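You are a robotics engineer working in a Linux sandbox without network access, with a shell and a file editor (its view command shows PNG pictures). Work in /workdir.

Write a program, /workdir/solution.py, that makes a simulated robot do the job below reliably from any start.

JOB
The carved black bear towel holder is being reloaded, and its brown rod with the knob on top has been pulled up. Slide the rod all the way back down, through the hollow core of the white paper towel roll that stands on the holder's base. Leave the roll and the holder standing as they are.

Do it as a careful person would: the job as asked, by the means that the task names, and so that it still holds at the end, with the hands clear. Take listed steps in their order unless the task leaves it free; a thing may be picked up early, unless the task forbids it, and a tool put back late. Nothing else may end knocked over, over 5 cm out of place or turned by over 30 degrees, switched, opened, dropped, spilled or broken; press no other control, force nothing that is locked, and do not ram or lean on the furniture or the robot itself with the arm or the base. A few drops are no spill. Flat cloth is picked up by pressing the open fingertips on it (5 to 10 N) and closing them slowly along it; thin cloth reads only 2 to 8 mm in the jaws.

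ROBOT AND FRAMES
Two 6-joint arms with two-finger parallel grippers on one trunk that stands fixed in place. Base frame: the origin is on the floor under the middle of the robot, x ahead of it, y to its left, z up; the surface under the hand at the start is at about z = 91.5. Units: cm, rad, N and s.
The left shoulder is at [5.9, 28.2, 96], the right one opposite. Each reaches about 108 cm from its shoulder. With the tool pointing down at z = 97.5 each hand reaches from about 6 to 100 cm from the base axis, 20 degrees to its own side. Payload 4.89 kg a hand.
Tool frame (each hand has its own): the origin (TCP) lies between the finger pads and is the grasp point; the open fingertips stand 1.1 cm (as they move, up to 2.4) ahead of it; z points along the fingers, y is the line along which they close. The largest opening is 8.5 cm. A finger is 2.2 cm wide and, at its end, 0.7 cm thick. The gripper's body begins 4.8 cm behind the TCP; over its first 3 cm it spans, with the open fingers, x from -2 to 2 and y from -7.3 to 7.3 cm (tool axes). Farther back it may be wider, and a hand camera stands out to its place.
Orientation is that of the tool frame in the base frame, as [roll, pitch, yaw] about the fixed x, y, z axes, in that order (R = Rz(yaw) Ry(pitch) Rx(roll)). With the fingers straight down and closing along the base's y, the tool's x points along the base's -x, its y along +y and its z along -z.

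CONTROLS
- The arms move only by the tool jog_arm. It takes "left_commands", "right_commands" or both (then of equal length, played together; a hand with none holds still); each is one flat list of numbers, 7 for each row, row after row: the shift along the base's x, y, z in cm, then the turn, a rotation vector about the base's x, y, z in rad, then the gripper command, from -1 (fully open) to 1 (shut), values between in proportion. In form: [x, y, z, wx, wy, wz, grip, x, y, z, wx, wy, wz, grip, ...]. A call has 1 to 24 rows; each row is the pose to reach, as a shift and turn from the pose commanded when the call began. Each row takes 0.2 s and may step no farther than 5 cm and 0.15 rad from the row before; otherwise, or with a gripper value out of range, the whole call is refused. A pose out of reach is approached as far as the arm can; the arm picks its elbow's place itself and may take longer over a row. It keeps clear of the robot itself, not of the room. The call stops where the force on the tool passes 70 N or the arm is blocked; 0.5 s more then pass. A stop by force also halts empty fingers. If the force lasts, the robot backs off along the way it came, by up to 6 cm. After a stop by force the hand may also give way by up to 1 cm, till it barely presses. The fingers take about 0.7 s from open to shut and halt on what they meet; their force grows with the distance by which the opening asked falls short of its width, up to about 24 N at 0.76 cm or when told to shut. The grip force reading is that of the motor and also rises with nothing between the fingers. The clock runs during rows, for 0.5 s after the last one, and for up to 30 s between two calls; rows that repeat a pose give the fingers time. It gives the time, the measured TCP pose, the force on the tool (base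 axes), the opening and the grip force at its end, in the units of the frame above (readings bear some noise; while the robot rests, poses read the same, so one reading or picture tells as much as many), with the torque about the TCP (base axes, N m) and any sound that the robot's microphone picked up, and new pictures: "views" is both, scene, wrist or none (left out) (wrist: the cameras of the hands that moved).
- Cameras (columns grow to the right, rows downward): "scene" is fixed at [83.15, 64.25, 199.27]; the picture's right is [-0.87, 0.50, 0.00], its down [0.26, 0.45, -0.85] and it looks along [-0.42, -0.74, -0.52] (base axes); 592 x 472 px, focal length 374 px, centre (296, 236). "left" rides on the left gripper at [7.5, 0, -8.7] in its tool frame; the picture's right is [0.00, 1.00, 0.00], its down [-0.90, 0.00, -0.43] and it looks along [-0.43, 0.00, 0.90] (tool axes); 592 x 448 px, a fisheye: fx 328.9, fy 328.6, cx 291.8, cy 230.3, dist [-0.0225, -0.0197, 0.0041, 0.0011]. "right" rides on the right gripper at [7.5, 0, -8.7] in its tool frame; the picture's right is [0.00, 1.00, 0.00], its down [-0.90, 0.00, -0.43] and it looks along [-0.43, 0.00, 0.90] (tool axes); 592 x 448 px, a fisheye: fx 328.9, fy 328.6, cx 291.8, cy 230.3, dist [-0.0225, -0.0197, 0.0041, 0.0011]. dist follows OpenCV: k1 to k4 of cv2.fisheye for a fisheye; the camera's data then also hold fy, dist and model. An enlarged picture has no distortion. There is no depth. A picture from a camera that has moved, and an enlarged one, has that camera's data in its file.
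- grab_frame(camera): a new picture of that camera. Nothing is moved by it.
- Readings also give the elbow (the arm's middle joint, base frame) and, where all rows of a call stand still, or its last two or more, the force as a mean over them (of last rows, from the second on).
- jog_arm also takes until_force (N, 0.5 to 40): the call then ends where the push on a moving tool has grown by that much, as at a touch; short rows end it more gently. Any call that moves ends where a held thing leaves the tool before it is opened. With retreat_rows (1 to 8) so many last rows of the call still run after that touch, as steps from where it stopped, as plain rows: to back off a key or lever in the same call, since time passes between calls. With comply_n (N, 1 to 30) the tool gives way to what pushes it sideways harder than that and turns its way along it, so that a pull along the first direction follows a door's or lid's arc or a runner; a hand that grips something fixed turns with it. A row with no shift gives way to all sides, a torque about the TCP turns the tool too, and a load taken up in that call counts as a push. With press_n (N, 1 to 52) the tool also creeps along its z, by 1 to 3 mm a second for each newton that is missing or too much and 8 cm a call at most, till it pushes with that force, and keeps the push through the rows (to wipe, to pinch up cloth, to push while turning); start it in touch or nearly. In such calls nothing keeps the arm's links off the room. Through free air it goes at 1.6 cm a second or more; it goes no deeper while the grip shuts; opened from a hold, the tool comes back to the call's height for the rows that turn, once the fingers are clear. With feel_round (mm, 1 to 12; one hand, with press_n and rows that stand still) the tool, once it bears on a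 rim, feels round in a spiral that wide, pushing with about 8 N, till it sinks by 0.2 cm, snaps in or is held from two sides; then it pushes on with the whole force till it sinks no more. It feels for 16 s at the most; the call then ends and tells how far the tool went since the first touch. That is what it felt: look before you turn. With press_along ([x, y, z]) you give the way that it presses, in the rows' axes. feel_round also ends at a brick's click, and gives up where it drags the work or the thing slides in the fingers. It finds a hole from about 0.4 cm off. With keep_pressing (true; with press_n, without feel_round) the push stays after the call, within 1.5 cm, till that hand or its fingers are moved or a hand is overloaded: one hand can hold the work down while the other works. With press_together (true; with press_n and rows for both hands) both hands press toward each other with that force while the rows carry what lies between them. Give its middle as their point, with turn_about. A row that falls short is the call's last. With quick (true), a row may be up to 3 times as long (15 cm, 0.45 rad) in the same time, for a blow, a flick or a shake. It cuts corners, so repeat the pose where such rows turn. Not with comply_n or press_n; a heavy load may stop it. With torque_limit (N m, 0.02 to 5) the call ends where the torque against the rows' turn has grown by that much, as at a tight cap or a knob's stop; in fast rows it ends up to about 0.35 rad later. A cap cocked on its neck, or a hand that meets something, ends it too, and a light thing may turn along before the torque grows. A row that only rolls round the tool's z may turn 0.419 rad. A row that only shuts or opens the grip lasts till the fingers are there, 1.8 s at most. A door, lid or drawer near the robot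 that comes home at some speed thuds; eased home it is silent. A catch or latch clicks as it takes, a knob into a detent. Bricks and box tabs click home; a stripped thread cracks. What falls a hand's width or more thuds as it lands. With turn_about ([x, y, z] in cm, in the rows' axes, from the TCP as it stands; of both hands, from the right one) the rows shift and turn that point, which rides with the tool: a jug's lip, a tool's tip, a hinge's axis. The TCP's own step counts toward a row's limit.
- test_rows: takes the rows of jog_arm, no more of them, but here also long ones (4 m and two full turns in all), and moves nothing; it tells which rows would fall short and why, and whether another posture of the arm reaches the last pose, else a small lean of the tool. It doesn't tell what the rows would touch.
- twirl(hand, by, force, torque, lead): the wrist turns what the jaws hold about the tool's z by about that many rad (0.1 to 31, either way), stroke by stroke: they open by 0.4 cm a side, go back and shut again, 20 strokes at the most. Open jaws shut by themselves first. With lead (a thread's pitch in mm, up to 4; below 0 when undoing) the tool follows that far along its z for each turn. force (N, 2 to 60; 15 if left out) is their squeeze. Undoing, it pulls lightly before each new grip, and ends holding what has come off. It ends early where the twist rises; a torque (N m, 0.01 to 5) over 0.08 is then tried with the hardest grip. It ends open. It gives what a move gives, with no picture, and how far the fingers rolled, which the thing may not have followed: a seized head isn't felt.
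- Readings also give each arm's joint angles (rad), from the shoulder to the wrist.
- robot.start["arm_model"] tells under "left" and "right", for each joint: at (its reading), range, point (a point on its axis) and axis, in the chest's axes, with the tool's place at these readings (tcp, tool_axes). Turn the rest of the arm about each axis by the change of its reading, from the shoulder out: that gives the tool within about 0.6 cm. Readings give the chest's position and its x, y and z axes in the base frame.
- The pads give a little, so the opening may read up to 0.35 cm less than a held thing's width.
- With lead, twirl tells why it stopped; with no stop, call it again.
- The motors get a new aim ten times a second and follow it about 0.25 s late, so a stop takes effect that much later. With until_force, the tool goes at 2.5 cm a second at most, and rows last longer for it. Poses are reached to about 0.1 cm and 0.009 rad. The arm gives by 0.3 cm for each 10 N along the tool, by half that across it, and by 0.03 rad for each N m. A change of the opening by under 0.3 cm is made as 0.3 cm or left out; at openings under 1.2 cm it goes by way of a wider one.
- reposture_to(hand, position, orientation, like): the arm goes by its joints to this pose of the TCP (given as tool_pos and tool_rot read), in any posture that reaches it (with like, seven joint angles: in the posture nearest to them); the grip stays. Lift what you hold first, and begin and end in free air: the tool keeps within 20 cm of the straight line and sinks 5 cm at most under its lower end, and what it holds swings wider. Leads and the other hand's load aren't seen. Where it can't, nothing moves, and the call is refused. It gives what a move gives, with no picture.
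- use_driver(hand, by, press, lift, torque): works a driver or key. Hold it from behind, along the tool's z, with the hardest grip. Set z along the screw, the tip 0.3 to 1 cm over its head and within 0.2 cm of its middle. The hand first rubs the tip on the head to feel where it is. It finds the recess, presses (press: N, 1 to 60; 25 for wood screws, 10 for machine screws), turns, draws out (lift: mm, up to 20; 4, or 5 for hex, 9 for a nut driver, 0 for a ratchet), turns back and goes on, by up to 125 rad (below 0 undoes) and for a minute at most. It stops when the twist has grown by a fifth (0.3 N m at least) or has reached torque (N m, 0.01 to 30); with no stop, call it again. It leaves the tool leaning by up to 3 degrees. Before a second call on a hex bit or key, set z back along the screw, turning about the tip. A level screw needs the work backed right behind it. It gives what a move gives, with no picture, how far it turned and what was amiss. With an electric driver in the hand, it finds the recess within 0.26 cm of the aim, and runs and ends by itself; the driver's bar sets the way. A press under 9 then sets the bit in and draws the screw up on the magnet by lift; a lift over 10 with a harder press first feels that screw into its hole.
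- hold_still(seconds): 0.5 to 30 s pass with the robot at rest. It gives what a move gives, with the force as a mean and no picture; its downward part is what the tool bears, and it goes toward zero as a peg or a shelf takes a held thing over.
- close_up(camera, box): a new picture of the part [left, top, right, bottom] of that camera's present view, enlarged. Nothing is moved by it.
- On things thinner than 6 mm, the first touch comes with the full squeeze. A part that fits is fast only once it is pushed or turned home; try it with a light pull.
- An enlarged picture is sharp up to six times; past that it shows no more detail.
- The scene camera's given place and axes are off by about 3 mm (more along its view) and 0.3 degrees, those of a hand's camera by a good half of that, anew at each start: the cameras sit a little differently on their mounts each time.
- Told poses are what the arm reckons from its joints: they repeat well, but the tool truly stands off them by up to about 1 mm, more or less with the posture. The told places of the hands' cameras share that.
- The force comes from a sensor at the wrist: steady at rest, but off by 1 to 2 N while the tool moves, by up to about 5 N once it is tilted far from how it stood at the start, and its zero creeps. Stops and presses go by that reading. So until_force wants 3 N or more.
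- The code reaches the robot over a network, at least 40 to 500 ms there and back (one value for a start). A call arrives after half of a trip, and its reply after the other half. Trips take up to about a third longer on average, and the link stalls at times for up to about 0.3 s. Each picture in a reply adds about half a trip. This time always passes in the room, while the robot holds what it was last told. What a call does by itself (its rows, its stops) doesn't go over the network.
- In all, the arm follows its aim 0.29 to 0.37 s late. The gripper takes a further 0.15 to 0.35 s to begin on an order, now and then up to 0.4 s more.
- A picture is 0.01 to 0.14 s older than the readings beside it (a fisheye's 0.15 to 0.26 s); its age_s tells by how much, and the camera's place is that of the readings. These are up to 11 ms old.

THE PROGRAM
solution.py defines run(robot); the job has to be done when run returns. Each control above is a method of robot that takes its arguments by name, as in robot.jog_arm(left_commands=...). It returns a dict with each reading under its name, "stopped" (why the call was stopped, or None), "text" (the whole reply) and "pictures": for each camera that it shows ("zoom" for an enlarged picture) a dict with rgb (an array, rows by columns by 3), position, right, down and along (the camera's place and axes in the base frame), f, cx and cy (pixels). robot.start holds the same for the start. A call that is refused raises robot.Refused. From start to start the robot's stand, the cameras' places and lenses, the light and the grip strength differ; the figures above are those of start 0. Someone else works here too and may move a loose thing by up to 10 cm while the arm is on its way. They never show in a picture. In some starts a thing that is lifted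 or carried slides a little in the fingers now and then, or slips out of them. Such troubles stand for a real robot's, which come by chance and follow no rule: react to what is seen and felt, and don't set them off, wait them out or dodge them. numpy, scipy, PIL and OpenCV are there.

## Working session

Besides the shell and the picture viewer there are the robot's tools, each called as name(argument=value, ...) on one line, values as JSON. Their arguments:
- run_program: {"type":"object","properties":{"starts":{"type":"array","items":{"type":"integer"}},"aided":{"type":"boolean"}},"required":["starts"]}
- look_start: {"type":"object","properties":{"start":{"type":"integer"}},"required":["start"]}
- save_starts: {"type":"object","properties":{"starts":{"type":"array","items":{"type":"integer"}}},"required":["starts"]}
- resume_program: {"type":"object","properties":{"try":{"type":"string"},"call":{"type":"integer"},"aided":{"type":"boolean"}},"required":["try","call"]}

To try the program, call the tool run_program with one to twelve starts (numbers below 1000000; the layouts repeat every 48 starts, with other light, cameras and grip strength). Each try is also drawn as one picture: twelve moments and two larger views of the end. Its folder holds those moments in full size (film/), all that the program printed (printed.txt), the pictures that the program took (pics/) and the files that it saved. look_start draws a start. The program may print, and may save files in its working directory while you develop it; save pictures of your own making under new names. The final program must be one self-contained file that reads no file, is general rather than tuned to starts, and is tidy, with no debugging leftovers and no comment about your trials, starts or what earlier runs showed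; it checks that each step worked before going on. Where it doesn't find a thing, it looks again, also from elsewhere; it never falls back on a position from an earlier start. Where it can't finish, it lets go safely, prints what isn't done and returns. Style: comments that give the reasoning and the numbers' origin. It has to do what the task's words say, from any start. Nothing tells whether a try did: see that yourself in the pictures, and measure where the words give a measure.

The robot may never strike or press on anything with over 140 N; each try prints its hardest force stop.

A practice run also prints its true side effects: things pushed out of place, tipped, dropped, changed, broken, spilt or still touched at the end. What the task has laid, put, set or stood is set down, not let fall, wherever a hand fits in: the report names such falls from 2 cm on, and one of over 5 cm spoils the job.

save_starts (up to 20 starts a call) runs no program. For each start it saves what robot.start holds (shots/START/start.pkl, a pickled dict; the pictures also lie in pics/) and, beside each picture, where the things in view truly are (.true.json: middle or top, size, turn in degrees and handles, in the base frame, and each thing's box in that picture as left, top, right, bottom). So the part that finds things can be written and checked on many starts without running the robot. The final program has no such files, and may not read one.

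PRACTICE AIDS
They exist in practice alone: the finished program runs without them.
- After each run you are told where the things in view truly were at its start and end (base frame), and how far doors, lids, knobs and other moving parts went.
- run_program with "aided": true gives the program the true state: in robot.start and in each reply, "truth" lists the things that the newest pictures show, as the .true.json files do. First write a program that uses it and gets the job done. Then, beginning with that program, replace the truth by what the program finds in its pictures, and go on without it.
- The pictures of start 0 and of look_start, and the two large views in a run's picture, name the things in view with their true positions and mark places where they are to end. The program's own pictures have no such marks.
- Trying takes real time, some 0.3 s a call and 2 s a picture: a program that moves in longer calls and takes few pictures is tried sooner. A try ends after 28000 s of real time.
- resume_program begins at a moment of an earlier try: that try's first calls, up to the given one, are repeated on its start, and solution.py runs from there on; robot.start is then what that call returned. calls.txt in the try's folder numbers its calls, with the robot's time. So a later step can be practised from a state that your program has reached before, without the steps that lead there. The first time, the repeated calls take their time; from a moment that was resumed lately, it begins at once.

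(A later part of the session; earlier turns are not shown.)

```bash
cd /workdir && cat solution.py
```

```text
"""Slide the towel holder's rod down through the core of the paper towel roll.

The rod runs in the bear's paws and can only go straight down, so the core has
to stand under it. Both hand cameras look at the holder from its two sides. If
the core is off the rod's line, one hand eases the upright roll along the base,
no farther than needed. Then the left hand takes the knob and lowers the rod to
its stop. A new look follows every step and decides on the next one.

Lengths are in cm and forces in N; places are in the base frame.
"""
from contextlib import contextmanager
from dataclasses import dataclass

import cv2
import numpy as np
from scipy import ndimage
from scipy.spatial.transform import Rotation

# Sizes of the things, measured on them in the hand cameras' pictures.
ROLL_RADIUS = 4.9
ROLL_HEIGHT = 27.5
CORE_RADIUS = 2.0
ROD_RADIUS = 0.9
KNOB_RADIUS = 2.0
KNOB_ROUNDING = 1.1     # the knob is a disc with an edge rounded by this radius
ROD_LENGTH = 44.3       # from the knob's middle to the rod's lower end
PAWS_ABOVE_ROLL = 11.0  # the paws hide the rod up to this far over the roll

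# The rod has 1.1 cm of play in the core. The roll is to stay as it stands, so
# it is pushed only till the rod is about half of that off the core's middle.
# Of the rest, 3.5 mm are allowed for the error of a look: at 40 cm, a pixel and
# the error of a camera's mount make about 1.3 mm each, in each of two views.
LEAVE_OFF = 0.5
LOOK_ERROR = 0.35

# Where the roll is searched: the counter between the hands, and for its foot
# the heights that a flat base on that counter can have.
COUNTER_Z = 91.5
SEARCH_X = np.arange(30.0, 82.0, 0.5)
SEARCH_Y = np.arange(-22.0, 22.0, 0.5)
SEARCH_FOOT = COUNTER_Z + np.arange(-2.0, 8.0, 0.1)
ROLL_BELLY = COUNTER_Z + np.linspace(5.0, 25.0, 30)   # heights clear of both its ends

# Look-outs of the left hand, mirrored for the right: x, y, a lift and the yaw
# in degrees. From the first, the two lines of sight cross squarely over the
# counter's middle; the others serve for looking again from elsewhere.
LOOKOUTS = [(38.0, 20.0, 0.0, -45.0), (42.0, 27.0, 2.0, -58.0), (37.0, 18.0, -2.0, -35.0)]
# Tool height and dip for the two pictures from there. The camera looks 25
# degrees above the tool's axis: the upper picture takes in a raised knob, the
# lower one the roll from its foot to its core, and a lowered knob.
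UPPER_LOOK = (154.0, np.radians(25))
LOWER_LOOK = (143.0, np.radians(47))

# The roll is wider than the jaws, so half open fingertips cradle and push it.
FULL_OPENING = 8.5
CRADLE_OPENING = 6.0
PUSH_DIP = np.radians(50)        # keeps the wrist off the roll, the camera off the counter
PUSH_YAW_LIMIT = np.radians(60)  # farther round, the bear's side is in the hand's way
PUSH_HEIGHT = 4.0                # under the roll's radius, so it slides and doesn't tip
TIP_LEAD = 1.5                   # the tips' touching corners lie this far ahead of the TCP
CRADLE_REACH = TIP_LEAD + np.sqrt(ROLL_RADIUS ** 2 - (CRADLE_OPENING / 2) ** 2)

# The knob is taken level, from the front left, as the bear's snout stands to
# the right behind the rod. It lies a little ahead of the TCP, still well on the
# pads, so that the fingertips don't stand out behind it.
KNOB_YAW = np.radians(-25)
KNOB_AHEAD = 0.5
KNOB_STANDOFF = 10.0
KNOB_RELEASE = 2 * KNOB_RADIUS + 2.5   # opening that frees the knob, short of the snout
END_CLEARANCE = 2.0                    # a rod that is lifted again ends this far over the roll

# Roll and rod slide with about 2 N, and the force reading is off by up to 2 N
# in motion: a push that grows by more than this has met something.
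TOUCH_FORCE = 7.0
# Row lengths. A stop takes hold 0.3 s late and the arm gives 1 mm for 3 N, so
# where a touch is due the hand creeps at 1 cm/s, which adds 10 N at the most.
FREE_STEP, FREE_TURN = 4.0, 0.12
GUARDED_STEP, CREEP_STEP = 1.0, 0.2
REST_ROWS = 2                  # they let the arm settle before a picture is taken
MOVING_ROWS = 24 - REST_ROWS
ROUNDS = 10                    # the job takes three looks; the rest is for second goes

UP = np.array([0.0, 0.0, 1.0])
SIDE = {"left": 1.0, "right": -1.0}
OTHER = {"left": "right", "right": "left"}


class Trouble(Exception):
    """The job can't go on."""


class Setback(Exception):
    """A step didn't work, but may after a new look."""


class MissedCore(Setback):
    """The rod's end met the paper beside the core."""


@dataclass
class Roll:
    xy: np.ndarray
    foot: float

    @property
    def top(self):
        return self.foot + ROLL_HEIGHT


def at(xy, z):
    return np.array([xy[0], xy[1], z])


def unit(v):
    return v / np.linalg.norm(v, axis=-1, keepdims=True)


def level(yaw):
    """The level unit vector of that heading (or one for each of many)."""
    return np.stack([np.cos(yaw), np.sin(yaw), 0 * yaw], axis=-1)


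def circle(count):
    return level(np.linspace(0, 2 * np.pi, count, endpoint=False))


def grid(xs, ys, zs):
    return np.stack(np.meshgrid(xs, ys, zs, indexing="ij"), axis=-1).reshape(-1, 3)


# ---------------------------------------------------------------- seeing

class View:
    """A picture of a hand camera, read at points of the base frame."""

    def __init__(self, picture):
        self.camera = picture
        self.eye = np.asarray(picture["position"], float)
        rgb = cv2.GaussianBlur(picture["rgb"].astype(np.float32), (0, 0), 0.7)
        self.grey = rgb.mean(axis=2)
        # Differences of logarithms don't depend on exposure or colour cast;
        # the offset keeps the grain in dark parts from counting.
        logs = np.log(rgb + 15.0)
        red, green, blue = np.moveaxis(logs, 2, 0)
        self.light, self.redness, self.yellowness = green, red - green, green - blue
        self.whiteness = logs.min(axis=2)

    def read(self, layer, points):
        """The layer's values where the points show; NaN outside the picture."""
        cam = self.camera
        ray = points - self.eye
        x, y, z = (ray @ np.asarray(cam[axis]) for axis in ("right", "down", "along"))
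        radius = np.hypot(x, y) + 1e-9
        angle = np.arctan2(radius, z)
        scale = angle * np.polyval([*cam["dist"][::-1], 1.0], angle ** 2) / radius
        # The centre is given from the picture's edge, half a pixel before index 0.
        pixels = [cam["cy"] - 0.5 + cam["fy"] * scale * y, cam["cx"] - 0.5 + cam["f"] * scale * x]
        return ndimage.map_coordinates(layer, pixels, order=1, cval=np.nan)

    def across(self, place):
        """The level direction square to the line of sight to a place."""
        dx, dy = np.moveaxis(unit(place[..., :2] - self.eye[:2]), -1, 0)
        return np.stack([dy, -dx, 0 * dx], axis=-1)


def crossing(pair, points):
    """Where two views' lines of sight through their points cross, seen from above."""
    normals = [view.across(point)[:2] for view, point in zip(pair, points)]
    return np.linalg.solve(normals, [normal @ point[:2] for normal, point in zip(normals, points)])


def search_roll(pair):
    """The place that is most like a white upright bar of the roll's width in both views."""
    places = grid(SEARCH_X, SEARCH_Y, [0.0])[:, None]
    axis = places + ROLL_BELLY[1::4, None] * UP
    scores = []
    for view in pair:
        half_width = ROLL_RADIUS * view.across(places)
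        inside, beside = ([view.read(view.whiteness, axis + share * half_width) for share in shares]
                          for shares in ((-0.8, -0.3, 0.3, 0.8), (-1.2, 1.2)))
        step = np.nan_to_num(np.min(inside, axis=0) - np.max(beside, axis=0))
        # Twice as bright counts in full, so that no single glare decides.
        scores.append(np.clip(step, 0.0, np.log(2)).mean(axis=1))
    return places[np.prod(scores, axis=0).argmax(), 0, :2]


def sight_roll(view, xy, reach=1.5):
    """The point midway between the roll's sides, or None if it isn't within reach of xy."""
    step = 0.04
    across = view.across(xy)
    distance = np.linalg.norm(xy - view.eye[:2])
    half = round(ROLL_RADIUS / np.sqrt(1 - (ROLL_RADIUS / distance) ** 2) / step)
    slack = round(0.4 / step)   # a side may show this far off: blur, unsure distance
    count = half + round(reach / step) + 2 * slack
    offsets = np.arange(-count, count + 1) * step
    grey = view.read(view.grey, at(xy, 0) + ROLL_BELLY[:, None, None] * UP + offsets[:, None] * across)
    grey = grey[np.isfinite(grey).all(axis=1)]
    if len(grey) < len(ROLL_BELLY) / 3:
        return None
    # The median over the height drops what stands behind the roll here and there.
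    profile = np.median(grey, axis=0)
    slope = ndimage.gaussian_filter1d(profile, 3, order=1)
    middles = np.arange(half + 2 * slack, len(offsets) - half - 2 * slack)
    middle = middles[np.argmax(np.minimum(slope[middles - half], -slope[middles + half]))]
    near = np.arange(-slack, slack + 1)
    left = middle - half + near[np.argmax(slope[middle - half + near])]
    right = middle + half + near[np.argmin(slope[middle + half + near])]
    # Paper is far brighter than the counter and the bear beside it.
    if min(profile[left + slack] / (profile[left - slack] + 1),
           profile[right - slack] / (profile[right + slack] + 1)) < 1.25:
        return None
    return xy + (offsets[left] + offsets[right]) / 2 * across[:2]


def rim_contrast(view, xy, heights, directions, radius, paper_side):
    """How well a level rim round xy shows at each height, 0 to 1; paper_side is
    +1 if the paper lies outside of that rim and -1 if it lies inside."""
    middles = at(xy, 0) + heights[:, None, None] * UP
    paper, other = (view.read(view.whiteness, middles + (radius + 0.4 * side) * directions)
                    for side in (paper_side, -paper_side))
    return ndimage.gaussian_filter1d(np.nan_to_num(paper - other).clip(0, 1).mean(axis=1), 1.5)


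def find_roll(pair):
    """The upright roll from one view of each side, or None."""
    xy = search_roll(pair)
    for _ in range(2):
        points = [sight_roll(view, xy) for view in pair]
        if any(point is None for point in points):
            return None
        xy = crossing(pair, points)
    # Its height is where both views see the mouth of the core and, a roll's
    # length lower, at least one sees the near rim of the foot.
    ring = circle(36)
    mouth, foot = 1.0, 0.0
    for view in pair:
        front = ring[ring[:, :2] @ unit(view.eye[:2] - xy) > 0.5]
        mouth = mouth * rim_contrast(view, xy, SEARCH_FOOT + ROLL_HEIGHT, ring, CORE_RADIUS, 1)
        foot = foot + rim_contrast(view, xy, SEARCH_FOOT, front, ROLL_RADIUS, -1)
    score = np.cbrt(mouth * foot)
    # Rims that differ from the paper by less than 15 % could be mere shading.
    return Roll(xy, SEARCH_FOOT[score.argmax()]) if score.max() > 0.15 else None


def brownness(view, lower_view, roll):
    """A layer from 0 to 1 that tells the rod's red-brown wood from the rest."""
    # The roll's white top, seen by the same camera, tells that camera's colour cast.
    paper = at(roll.xy, roll.top) + (ROLL_RADIUS + CORE_RADIUS) / 2 * circle(12)
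    red = view.redness - np.nanmedian(lower_view.read(lower_view.redness, paper))
    yellow = view.yellowness - np.nanmedian(lower_view.read(lower_view.yellowness, paper))
    # The rod is at least a fifth redder than paper and, unlike oak, more red than yellow.
    return np.clip(red / 0.2, 0, 1) * np.clip((red - yellow + 0.1) / 0.2, 0, 1)


def knob_likeness(view, brown, roll, places):
    """How much each place looks like a brown knob that ends a brown shaft, 0 to 1.

    It is worked out on the upright plane through the roll's axis, which each
    place's line of sight passes through.
    """
    cell, half_width, height = 0.2, 24.0, 64.0
    across = view.across(roll.xy)
    corner = at(roll.xy, roll.top) - half_width * across
    plane = (corner + np.arange(0, 2 * half_width, cell)[:, None, None] * across
             + np.arange(0, height, cell)[:, None] * UP)
    wood = np.nan_to_num(view.read(brown, plane))

    def patch(aside, above, size):
        """The share of wood in a box that lies so far from each cell."""
        mean = ndimage.uniform_filter(wood, [round(length / cell) for length in size])
        return ndimage.shift(mean, (-aside / cell, -above / cell), order=1)

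    # Boxes that fit well inside the knob and the shaft are wood; the same boxes
    # over the knob and beside the shaft are not.
    knob_box, shaft_box = (3.4, 1.8), (1.0, 3.0)
    head = patch(0, 0, knob_box) - np.maximum(patch(0, 2.6, knob_box), patch(0, 3.2, shaft_box))
    neck = patch(0, -3.2, shaft_box) - (patch(-1.8, -3.2, shaft_box) + patch(1.8, -3.2, shaft_box)) / 2
    # The two cameras differ by about a cell on where a thing is.
    likeness = ndimage.maximum_filter(np.sqrt(head.clip(0) * neck.clip(0)), 3)
    ahead = np.cross(UP, across)
    rays = places - view.eye
    hits = view.eye + rays * ((corner - view.eye) @ ahead / (rays @ ahead))[:, None] - corner
    return ndimage.map_coordinates(likeness, [hits @ across / cell, hits[:, 2] / cell], order=1)


def sight_knob(view, guess, roll, reach=1.2):
    """Where the knob's middle shows, or None if it isn't within reach of the guess.

    The outline of the knob and of the shaft down to the paws is shifted over
    the picture till it lies on the strongest changes of colour.
    """
    across = view.across(guess)
    upward = np.cross(across, unit(guess - view.eye))
    angle = np.radians(np.linspace(-60, 240, 30))[:, None]   # the shaft takes up the rest
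    normals = np.cos(angle) * across + np.sin(angle) * upward
    knob = KNOB_ROUNDING * normals + (KNOB_RADIUS - KNOB_ROUNDING) * unit(normals * [1, 1, 0])
    drops = np.arange(KNOB_RADIUS, guess[2] - roll.top - PAWS_ABOVE_ROLL, 1.0)
    sides = np.repeat([across, -across], len(drops), axis=0)
    shaft = ROD_RADIUS * sides - np.tile(drops, 2)[:, None] * UP
    shifts = np.arange(-reach, reach + 0.01, 0.06)
    middles = guess + shifts[:, None, None] * across + shifts[:, None] * UP
    outline = middles[:, :, None] + np.vstack([knob, shaft])
    outward = 0.15 * np.vstack([normals, sides])   # about a pixel
    # Hue counts more than light: glints make the rim of the polished wood now
    # lighter and now darker than what lies behind it.
    steps = [weight * (view.read(layer, outline + outward) - view.read(layer, outline - outward))
             for weight, layer in ((1, view.light), (3, view.redness), (3, view.yellowness))]
    # The root lets many fair edges outweigh a few strong ones.
    score = np.sqrt(np.linalg.norm(np.nan_to_num(steps), axis=0)).mean(axis=2)
    index = np.unravel_index(ndimage.gaussian_filter(score, 1.0).argmax(), score.shape)
    on_border = min(index) == 0 or max(index) == len(shifts) - 1
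    return None if on_border else middles[index]


def find_knob(upper, lower, roll):
    """The knob's middle, from the upper and the lower pair of views, or None."""
    # Roll and rod both stand over the base, which is 19 cm wide.
    around = np.arange(-13.0, 13.0, 0.4)
    places = at(roll.xy, roll.top) + grid(around, around, np.arange(PAWS_ABOVE_ROLL, ROD_LENGTH + 8, 0.4))
    pairs = (upper, lower)
    scores = np.sqrt([np.prod([knob_likeness(view, brownness(view, lower_view, roll), roll, places)
                               for view, lower_view in zip(pair, lower)], axis=0) for pair in pairs])
    which, index = np.unravel_index(scores.argmax(), scores.shape)
    # A knob fills nearly all of its boxes; a bare shaft or the snout, half at most.
    if scores[which, index] < 0.55:
        return None
    pair, knob = pairs[which], places[index]
    for _ in range(2):
        points = [sight_knob(view, knob, roll) for view in pair]
        if any(point is None for point in points):
            return None
        knob = at(crossing(pair, points), np.mean(points, axis=0)[2])
    return knob


# ---------------------------------------------------------------- moving

def pointing(yaw, dip):
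    """The tool's orientation with the fingers toward yaw and dipping by dip.
    The jaws close level, and the camera hangs below them."""
    along = np.cos(dip) * level(yaw) - np.sin(dip) * UP
    closing = level(yaw + np.pi / 2)
    return Rotation.from_matrix(np.column_stack([np.cross(closing, along), closing, along]))


class Arms:
    """The two arms, with their newest readings."""

    def __init__(self, robot):
        self.robot = robot
        self.readings = dict(robot.start)
        self.opening = dict.fromkeys(SIDE, FULL_OPENING)   # as asked, sent with every row

    def pose(self, hand):
        return (np.array(self.readings[f"{hand}_tool_pos"]),
                Rotation.from_euler("xyz", self.readings[f"{hand}_tool_rot"]))

    def look(self, hand):
        return View(self.robot.grab_frame(camera=hand)["pictures"][hand])

    def play(self, motions, rows, **options):
        """Makes each hand's motion (shift and turn, six numbers) in even rows.
        Tells whether they ran to their end."""
        calls = int(np.ceil(rows / MOVING_ROWS))
        count = int(np.ceil(rows / calls))
        shares = np.minimum(np.arange(1, count + REST_ROWS + 1), count) / count / calls
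        commands = {f"{hand}_commands": [float(number) for share in shares for number in
                                         (*(share * motion), 1 - 2 * self.opening[hand] / FULL_OPENING)]
                    for hand, motion in motions.items()}
        for _ in range(calls):
            self.readings.update(self.robot.jog_arm(**commands, **options))
            if self.readings["stopped"]:
                return False
        return True

    def go(self, **goals):
        """Takes each hand that is named straight through free air to its pose."""
        motions, rows = {}, 1
        for hand, (place, orientation) in goals.items():
            here, facing = self.pose(hand)
            shift, turn = place - here, (orientation * facing.inv()).as_rotvec()
            motions[hand] = np.concatenate([shift, turn])
            rows = max(rows, np.linalg.norm(shift) / FREE_STEP, np.linalg.norm(turn) / FREE_TURN)
        self.play(motions, rows)
        for hand, (place, _) in goals.items():
            if np.linalg.norm(self.pose(hand)[0] - place) > 1.0:
                raise Trouble(f"the {hand} hand didn't get to {place.round()}")

    def feel(self, hand, shift, step):
        """Shifts the hand, ending at a touch. Tells whether it went all the way."""
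        rows = max(1, np.linalg.norm(shift) / step)
        return self.play({hand: np.concatenate([shift, np.zeros(3)])}, rows, until_force=TOUCH_FORCE)

    def set_jaws(self, hand, opening):
        """Opens or shuts the jaws where the hand is, and gives the opening that they reach."""
        self.opening[hand] = opening
        self.play({hand: np.zeros(6)}, 5)   # 1 s: the fingers' delay and their travel
        return self.readings[f"{hand}_gripper_width"]


# ---------------------------------------------------------------- the steps

def go_to_lookout(arms, lookout, look):
    """Brings both hands there and gives their two views."""
    x, y, lift, yaw = lookout
    height, dip = look
    arms.go(**{hand: (np.array([x, side * y, height + lift]), pointing(side * np.radians(yaw), dip))
               for hand, side in SIDE.items()})
    return [arms.look(hand) for hand in SIDE]


def survey(arms):
    """Finds the roll and the knob's middle. The hands stay where they see the roll."""
    for lookout in LOOKOUTS:
        upper = go_to_lookout(arms, lookout, UPPER_LOOK)
        lower = go_to_lookout(arms, lookout, LOWER_LOOK)
        roll = find_roll(lower)
        knob = None if roll is None else find_knob(upper, lower, roll)
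        if knob is not None:
            return roll, knob
    raise Trouble("no look-out shows " + ("an upright roll" if roll is None else "the rod's knob"))


def check_unmoved(arms, watcher, roll):
    """Someone may move the roll, or the holder with it, while a hand is on its way."""
    seen = sight_roll(arms.look(watcher), roll.xy)
    if seen is None or np.linalg.norm(seen - roll.xy) > LOOK_ERROR:
        raise Setback("the roll is no longer where it was seen")


def push_roll(arms, roll, knob, leave_off):
    """Eases the roll toward the rod's line with one hand while the other one watches."""
    gap = knob[:2] - roll.xy
    wanted = gap - leave_off * unit(gap)
    yaw = np.clip(np.arctan2(gap[1], gap[0]), -PUSH_YAW_LIMIT, PUSH_YAW_LIMIT)
    way = level(yaw)
    # A push that the limit turns aside has to make good half of the way at least.
    if wanted @ way[:2] < np.linalg.norm(wanted) / 2:
        raise Trouble("the roll stands behind the rod, where no hand gets round it")
    goal = roll.xy + (wanted @ way[:2]) * way[:2]
    hand = "right" if yaw >= 0 else "left"   # the one that comes from behind the push
    watcher = OTHER[hand]
    orientation = pointing(yaw, PUSH_DIP)
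    touch = at(roll.xy, roll.foot + PUSH_HEIGHT) - CRADLE_REACH * way
    # The hand comes down on its own side, a hand's width clear of the roll.
    standoff = touch - 5.0 * way + 2.5 * UP
    beside = standoff + [0.0, 15.0 * SIDE[hand], 12.0]
    trail = []
    arms.opening[hand] = CRADLE_OPENING
    try:
        for place in (beside, standoff):
            trail.append(arms.pose(hand))
            arms.go(**{hand: (place, orientation)})
            check_unmoved(arms, watcher, roll)
        trail.append(arms.pose(hand))
        # It starts 1 cm short of the roll and then only ever advances by what the
        # roll is seen to lack, so the roll can't end up too far.
        advance = touch - 1.0 * way - arms.pose(hand)[0]
        for _ in range(5):
            if not arms.feel(hand, advance, 2 * CREEP_STEP):
                raise Setback("the push on the roll met something")
            view = arms.look(watcher)
            # The roll is now between 0 and 1 cm ahead of the fingertips.
            seen = sight_roll(view, (arms.pose(hand)[0] + (CRADLE_REACH + 0.5) * way)[:2])
            if seen is None:
                raise Setback("the roll isn't at the fingertips")
            across = view.across(seen)[:2]
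            lack = (goal - seen) @ across / (way[:2] @ across)
            if lack < LOOK_ERROR / 2:
                break
            advance = lack * way
    finally:
        for pose in reversed(trail):
            arms.go(**{hand: pose})
        arms.opening[hand] = FULL_OPENING


def holds_knob(arms):
    """The pads give by up to 0.35 cm; the shaft would read 2 cm less."""
    return abs(arms.readings["left_gripper_width"] - 2 * KNOB_RADIUS) < 0.6


@contextmanager
def knob_in_hand(arms, roll, knob):
    """Takes the knob with the left hand; afterwards lets go and withdraws, come what may.
    The rod stays where it is let go, as it rubs in the paws."""
    ahead, orientation = level(KNOB_YAW), pointing(KNOB_YAW, 0.0)
    standoff = knob - (KNOB_AHEAD + KNOB_STANDOFF) * ahead
    lookout = arms.pose("left")
    try:
        arms.go(left=(standoff, orientation))
        check_unmoved(arms, "right", roll)
        if sight_knob(arms.look("left"), knob, roll) is None:
            raise Setback("the knob isn't in front of the fingers")
        if not arms.feel("left", KNOB_STANDOFF * ahead, GUARDED_STEP):
            raise Setback("the hand met something on its way to the knob")
        check_unmoved(arms, "right", roll)
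        arms.set_jaws("left", 0.0)
        if not holds_knob(arms):
            raise Setback("the fingers didn't close on the knob")
        yield
    finally:
        arms.set_jaws("left", KNOB_RELEASE)
        arms.go(left=(at(standoff, arms.pose("left")[0][2]), orientation))
        arms.opening["left"] = FULL_OPENING
        arms.go(left=lookout)


def slide_end_to(arms, height, step):
    """Slides the held rod till its lower end is at that height. Tells whether it got there."""
    free = arms.feel("left", (height + ROD_LENGTH - arms.pose("left")[0][2]) * UP, step)
    if not holds_knob(arms):
        raise Setback("the knob slipped out of the fingers")
    return free


def lower_rod(arms, roll, knob):
    """Slides the rod into the core and on till it is felt to stop."""
    end = knob[2] - ROD_LENGTH
    # The hand creeps where the rod's end may touch: till it is well inside the
    # core's mouth, and again from a little over the base.
    inside, near_base = roll.top - 1.5, roll.foot + 1.0
    with knob_in_hand(arms, roll, knob):
        check_unmoved(arms, "right", roll)
        if end > inside and not slide_end_to(arms, inside, CREEP_STEP):
            slide_end_to(arms, roll.top + END_CLEARANCE, GUARDED_STEP)
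            raise MissedCore("the rod met the roll's top")
        if end > near_base and not slide_end_to(arms, near_base, GUARDED_STEP):
            raise Setback("the rod stopped part way down")
        # The base is about 2 cm thick, so the stop has to come before this depth.
        if slide_end_to(arms, roll.foot - 3.0, CREEP_STEP):
            raise Setback("the rod's stop wasn't felt")


def raise_rod(arms, roll, knob):
    """Lifts a rod that is down beside the core, so that the roll can go under it."""
    with knob_in_hand(arms, roll, knob):
        slide_end_to(arms, roll.top + END_CLEARANCE, GUARDED_STEP)


def thread_roll(arms):
    """Looks and takes the step that is due, till the rod is both felt and seen to be home."""
    leave_off, felt_stop = LEAVE_OFF, False
    for _ in range(ROUNDS):
        roll, knob = survey(arms)
        off = np.linalg.norm(knob[:2] - roll.xy)
        end = knob[2] - ROD_LENGTH
        in_core = end < roll.top - 1.0 and off < CORE_RADIUS
        print(f"The rod is {off:.1f} cm off the core's middle, its end {end - roll.foot:.1f} cm over the base.")
        # At home, the rod's end sits in the base, under the roll's foot.
        if felt_stop and in_core and end < roll.foot:
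            return
        felt_stop = False
        try:
            if in_core or off < leave_off + LOOK_ERROR:
                lower_rod(arms, roll, knob)
                felt_stop = True
            elif end < roll.top + END_CLEARANCE / 2:
                raise_rod(arms, roll, knob)
            else:
                push_roll(arms, roll, knob, leave_off)
        except Setback as setback:
            print(f"Looking again: {setback}.")
            if isinstance(setback, MissedCore):
                leave_off /= 2   # the look was off by more than was allowed for
    raise Trouble(f"it wasn't found home in {ROUNDS} looks")


def run(robot):
    try:
        thread_roll(Arms(robot))
    except (Trouble, robot.Refused) as trouble:
        print(f"Not done: the rod isn't known to be all the way down in the roll's core; {trouble}.")
    else:
        print("Done: the rod is all the way down in the roll's core, and the hands are clear.")
```

```bash
cd /workdir && ls runs/014_start2042 && for d in runs/014_*; do echo "== $d"; cat $d/printed.txt; done
```

```text
calls.txt
film
film.png
pics
printed.txt
solution.py
== runs/014_start10114
The rod is 4.8 cm off the core's middle, its end 30.0 cm over the base.
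The rod is 0.6 cm off the core's middle, its end 30.0 cm over the base.
The rod is 0.6 cm off the core's middle, its end -1.0 cm over the base.
Done: the rod is all the way down in the roll's core, and the hands are clear.
== runs/014_start1033
The rod is 5.0 cm off the core's middle, its end 29.8 cm over the base.
The rod is 0.6 cm off the core's middle, its end 29.8 cm over the base.
The rod is 0.6 cm off the core's middle, its end -1.4 cm over the base.
Done: the rod is all the way down in the roll's core, and the hands are clear.
== runs/014_start11123
The rod is 4.9 cm off the core's middle, its end 30.2 cm over the base.
The rod is 0.5 cm off the core's middle, its end 30.1 cm over the base.
The rod is 0.7 cm off the core's middle, its end -1.1 cm over the base.
Done: the rod is all the way down in the roll's core, and the hands are clear.
== runs/014_start12132
The rod is 4.8 cm off the core's middle, its end 30.0 cm over the base.
The rod is 0.5 cm off the core's middle, its end 29.9 cm over the base.
The rod is 0.6 cm off the core's middle, its end -1.0 cm over the base.
Done: the rod is all the way down in the roll's core, and the hands are clear.
== runs/014_start2042
The rod is 4.7 cm off the core's middle, its end 30.0 cm over the base.
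The rod is 0.5 cm off the core's middle, its end 30.0 cm over the base.
The rod is 0.8 cm off the core's middle, its end -1.1 cm over the base.
Done: the rod is all the way down in the roll's core, and the hands are clear.
== runs/014_start3051
The rod is 5.0 cm off the core's middle, its end 29.8 cm over the base.
The rod is 0.5 cm off the core's middle, its end 29.8 cm over the base.
The rod is 0.6 cm off the core's middle, its end -1.2 cm over the base.
Done: the rod is all the way down in the roll's core, and the hands are clear.
== runs/014_start4060
The rod is 4.9 cm off the core's middle, its end 30.1 cm over the base.
The rod is 0.6 cm off the core's middle, its end 30.1 cm over the base.
The rod is 0.6 cm off the core's middle, its end -1.2 cm over the base.
Done: the rod is all the way down in the roll's core, and the hands are clear.
== runs/014_start5069
The rod is 4.9 cm off the core's middle, its end 29.9 cm over the base.
The rod is 0.5 cm off the core's middle, its end 29.9 cm over the base.
The rod is 0.6 cm off the core's middle, its end -1.0 cm over the base.
Done: the rod is all the way down in the roll's core, and the hands are clear.
== runs/014_start6078
The rod is 4.8 cm off the core's middle, its end 30.0 cm over the base.
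The rod is 0.6 cm off the core's middle, its end 29.9 cm over the base.
The rod is 0.7 cm off the core's middle, its end -1.0 cm over the base.
Done: the rod is all the way down in the roll's core, and the hands are clear.
== runs/014_start7087
The rod is 4.9 cm off the core's middle, its end 30.1 cm over the base.
The rod is 0.6 cm off the core's middle, its end 30.1 cm over the base.
The rod is 0.6 cm off the core's middle, its end -1.0 cm over the base.
Done: the rod is all the way down in the roll's core, and the hands are clear.
== runs/014_start8096
The rod is 4.7 cm off the core's middle, its end 30.3 cm over the base.
The rod is 0.6 cm off the core's middle, its end 30.3 cm over the base.
The rod is 0.8 cm off the core's middle, its end -0.9 cm over the base.
Done: the rod is all the way down in the roll's core, and the hands are clear.
== runs/014_start9105
The rod is 4.8 cm off the core's middle, its end 29.8 cm over the base.
The rod is 0.5 cm off the core's middle, its end 29.8 cm over the base.
The rod is 0.7 cm off the core's middle, its end -1.1 cm over the base.
Done: the rod is all the way down in the roll's core, and the hands are clear.
```

View /workdir/runs/014_start2042/film.png

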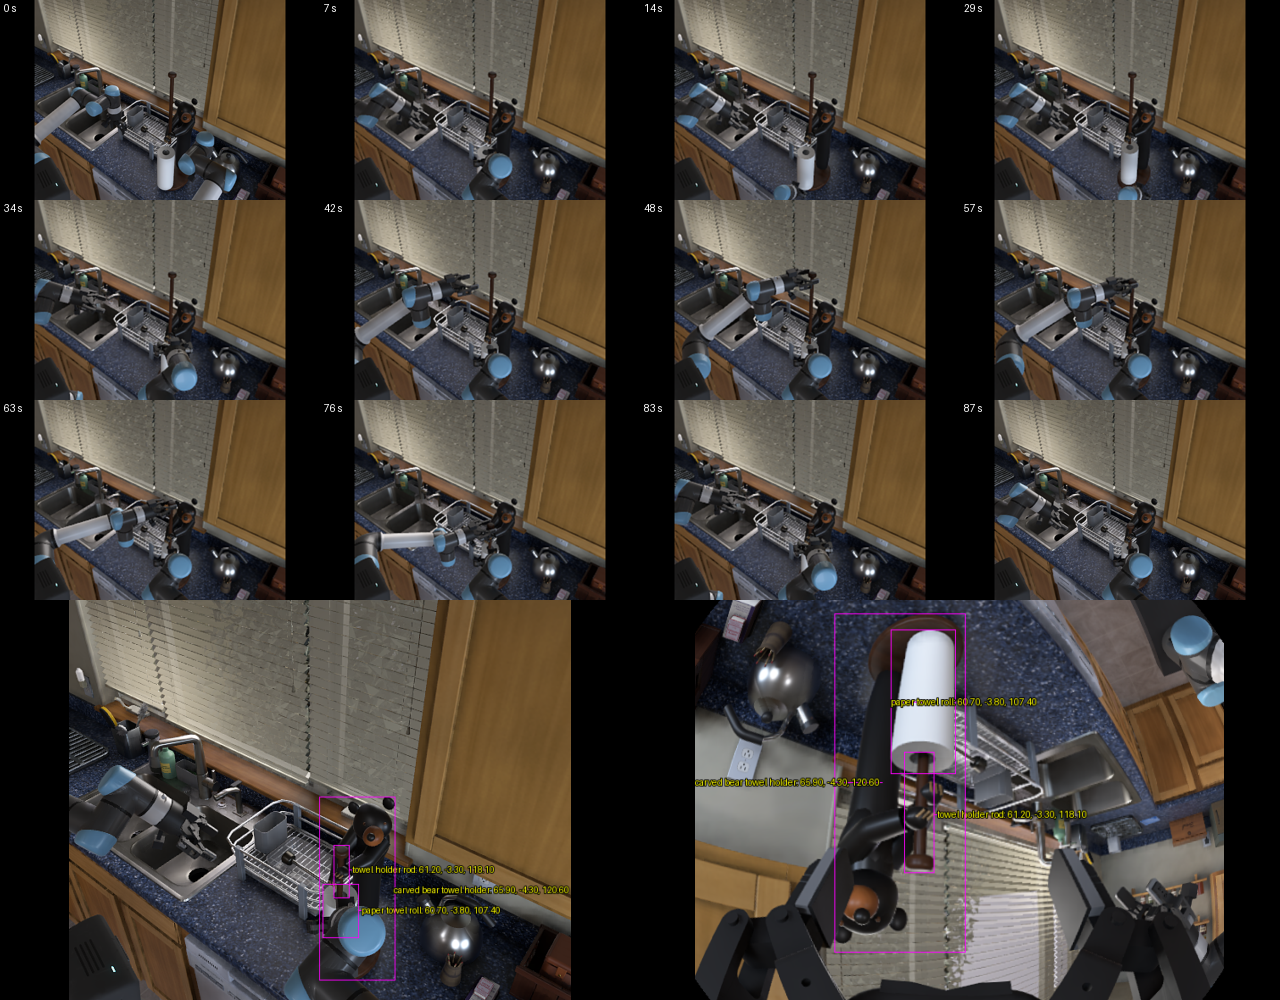

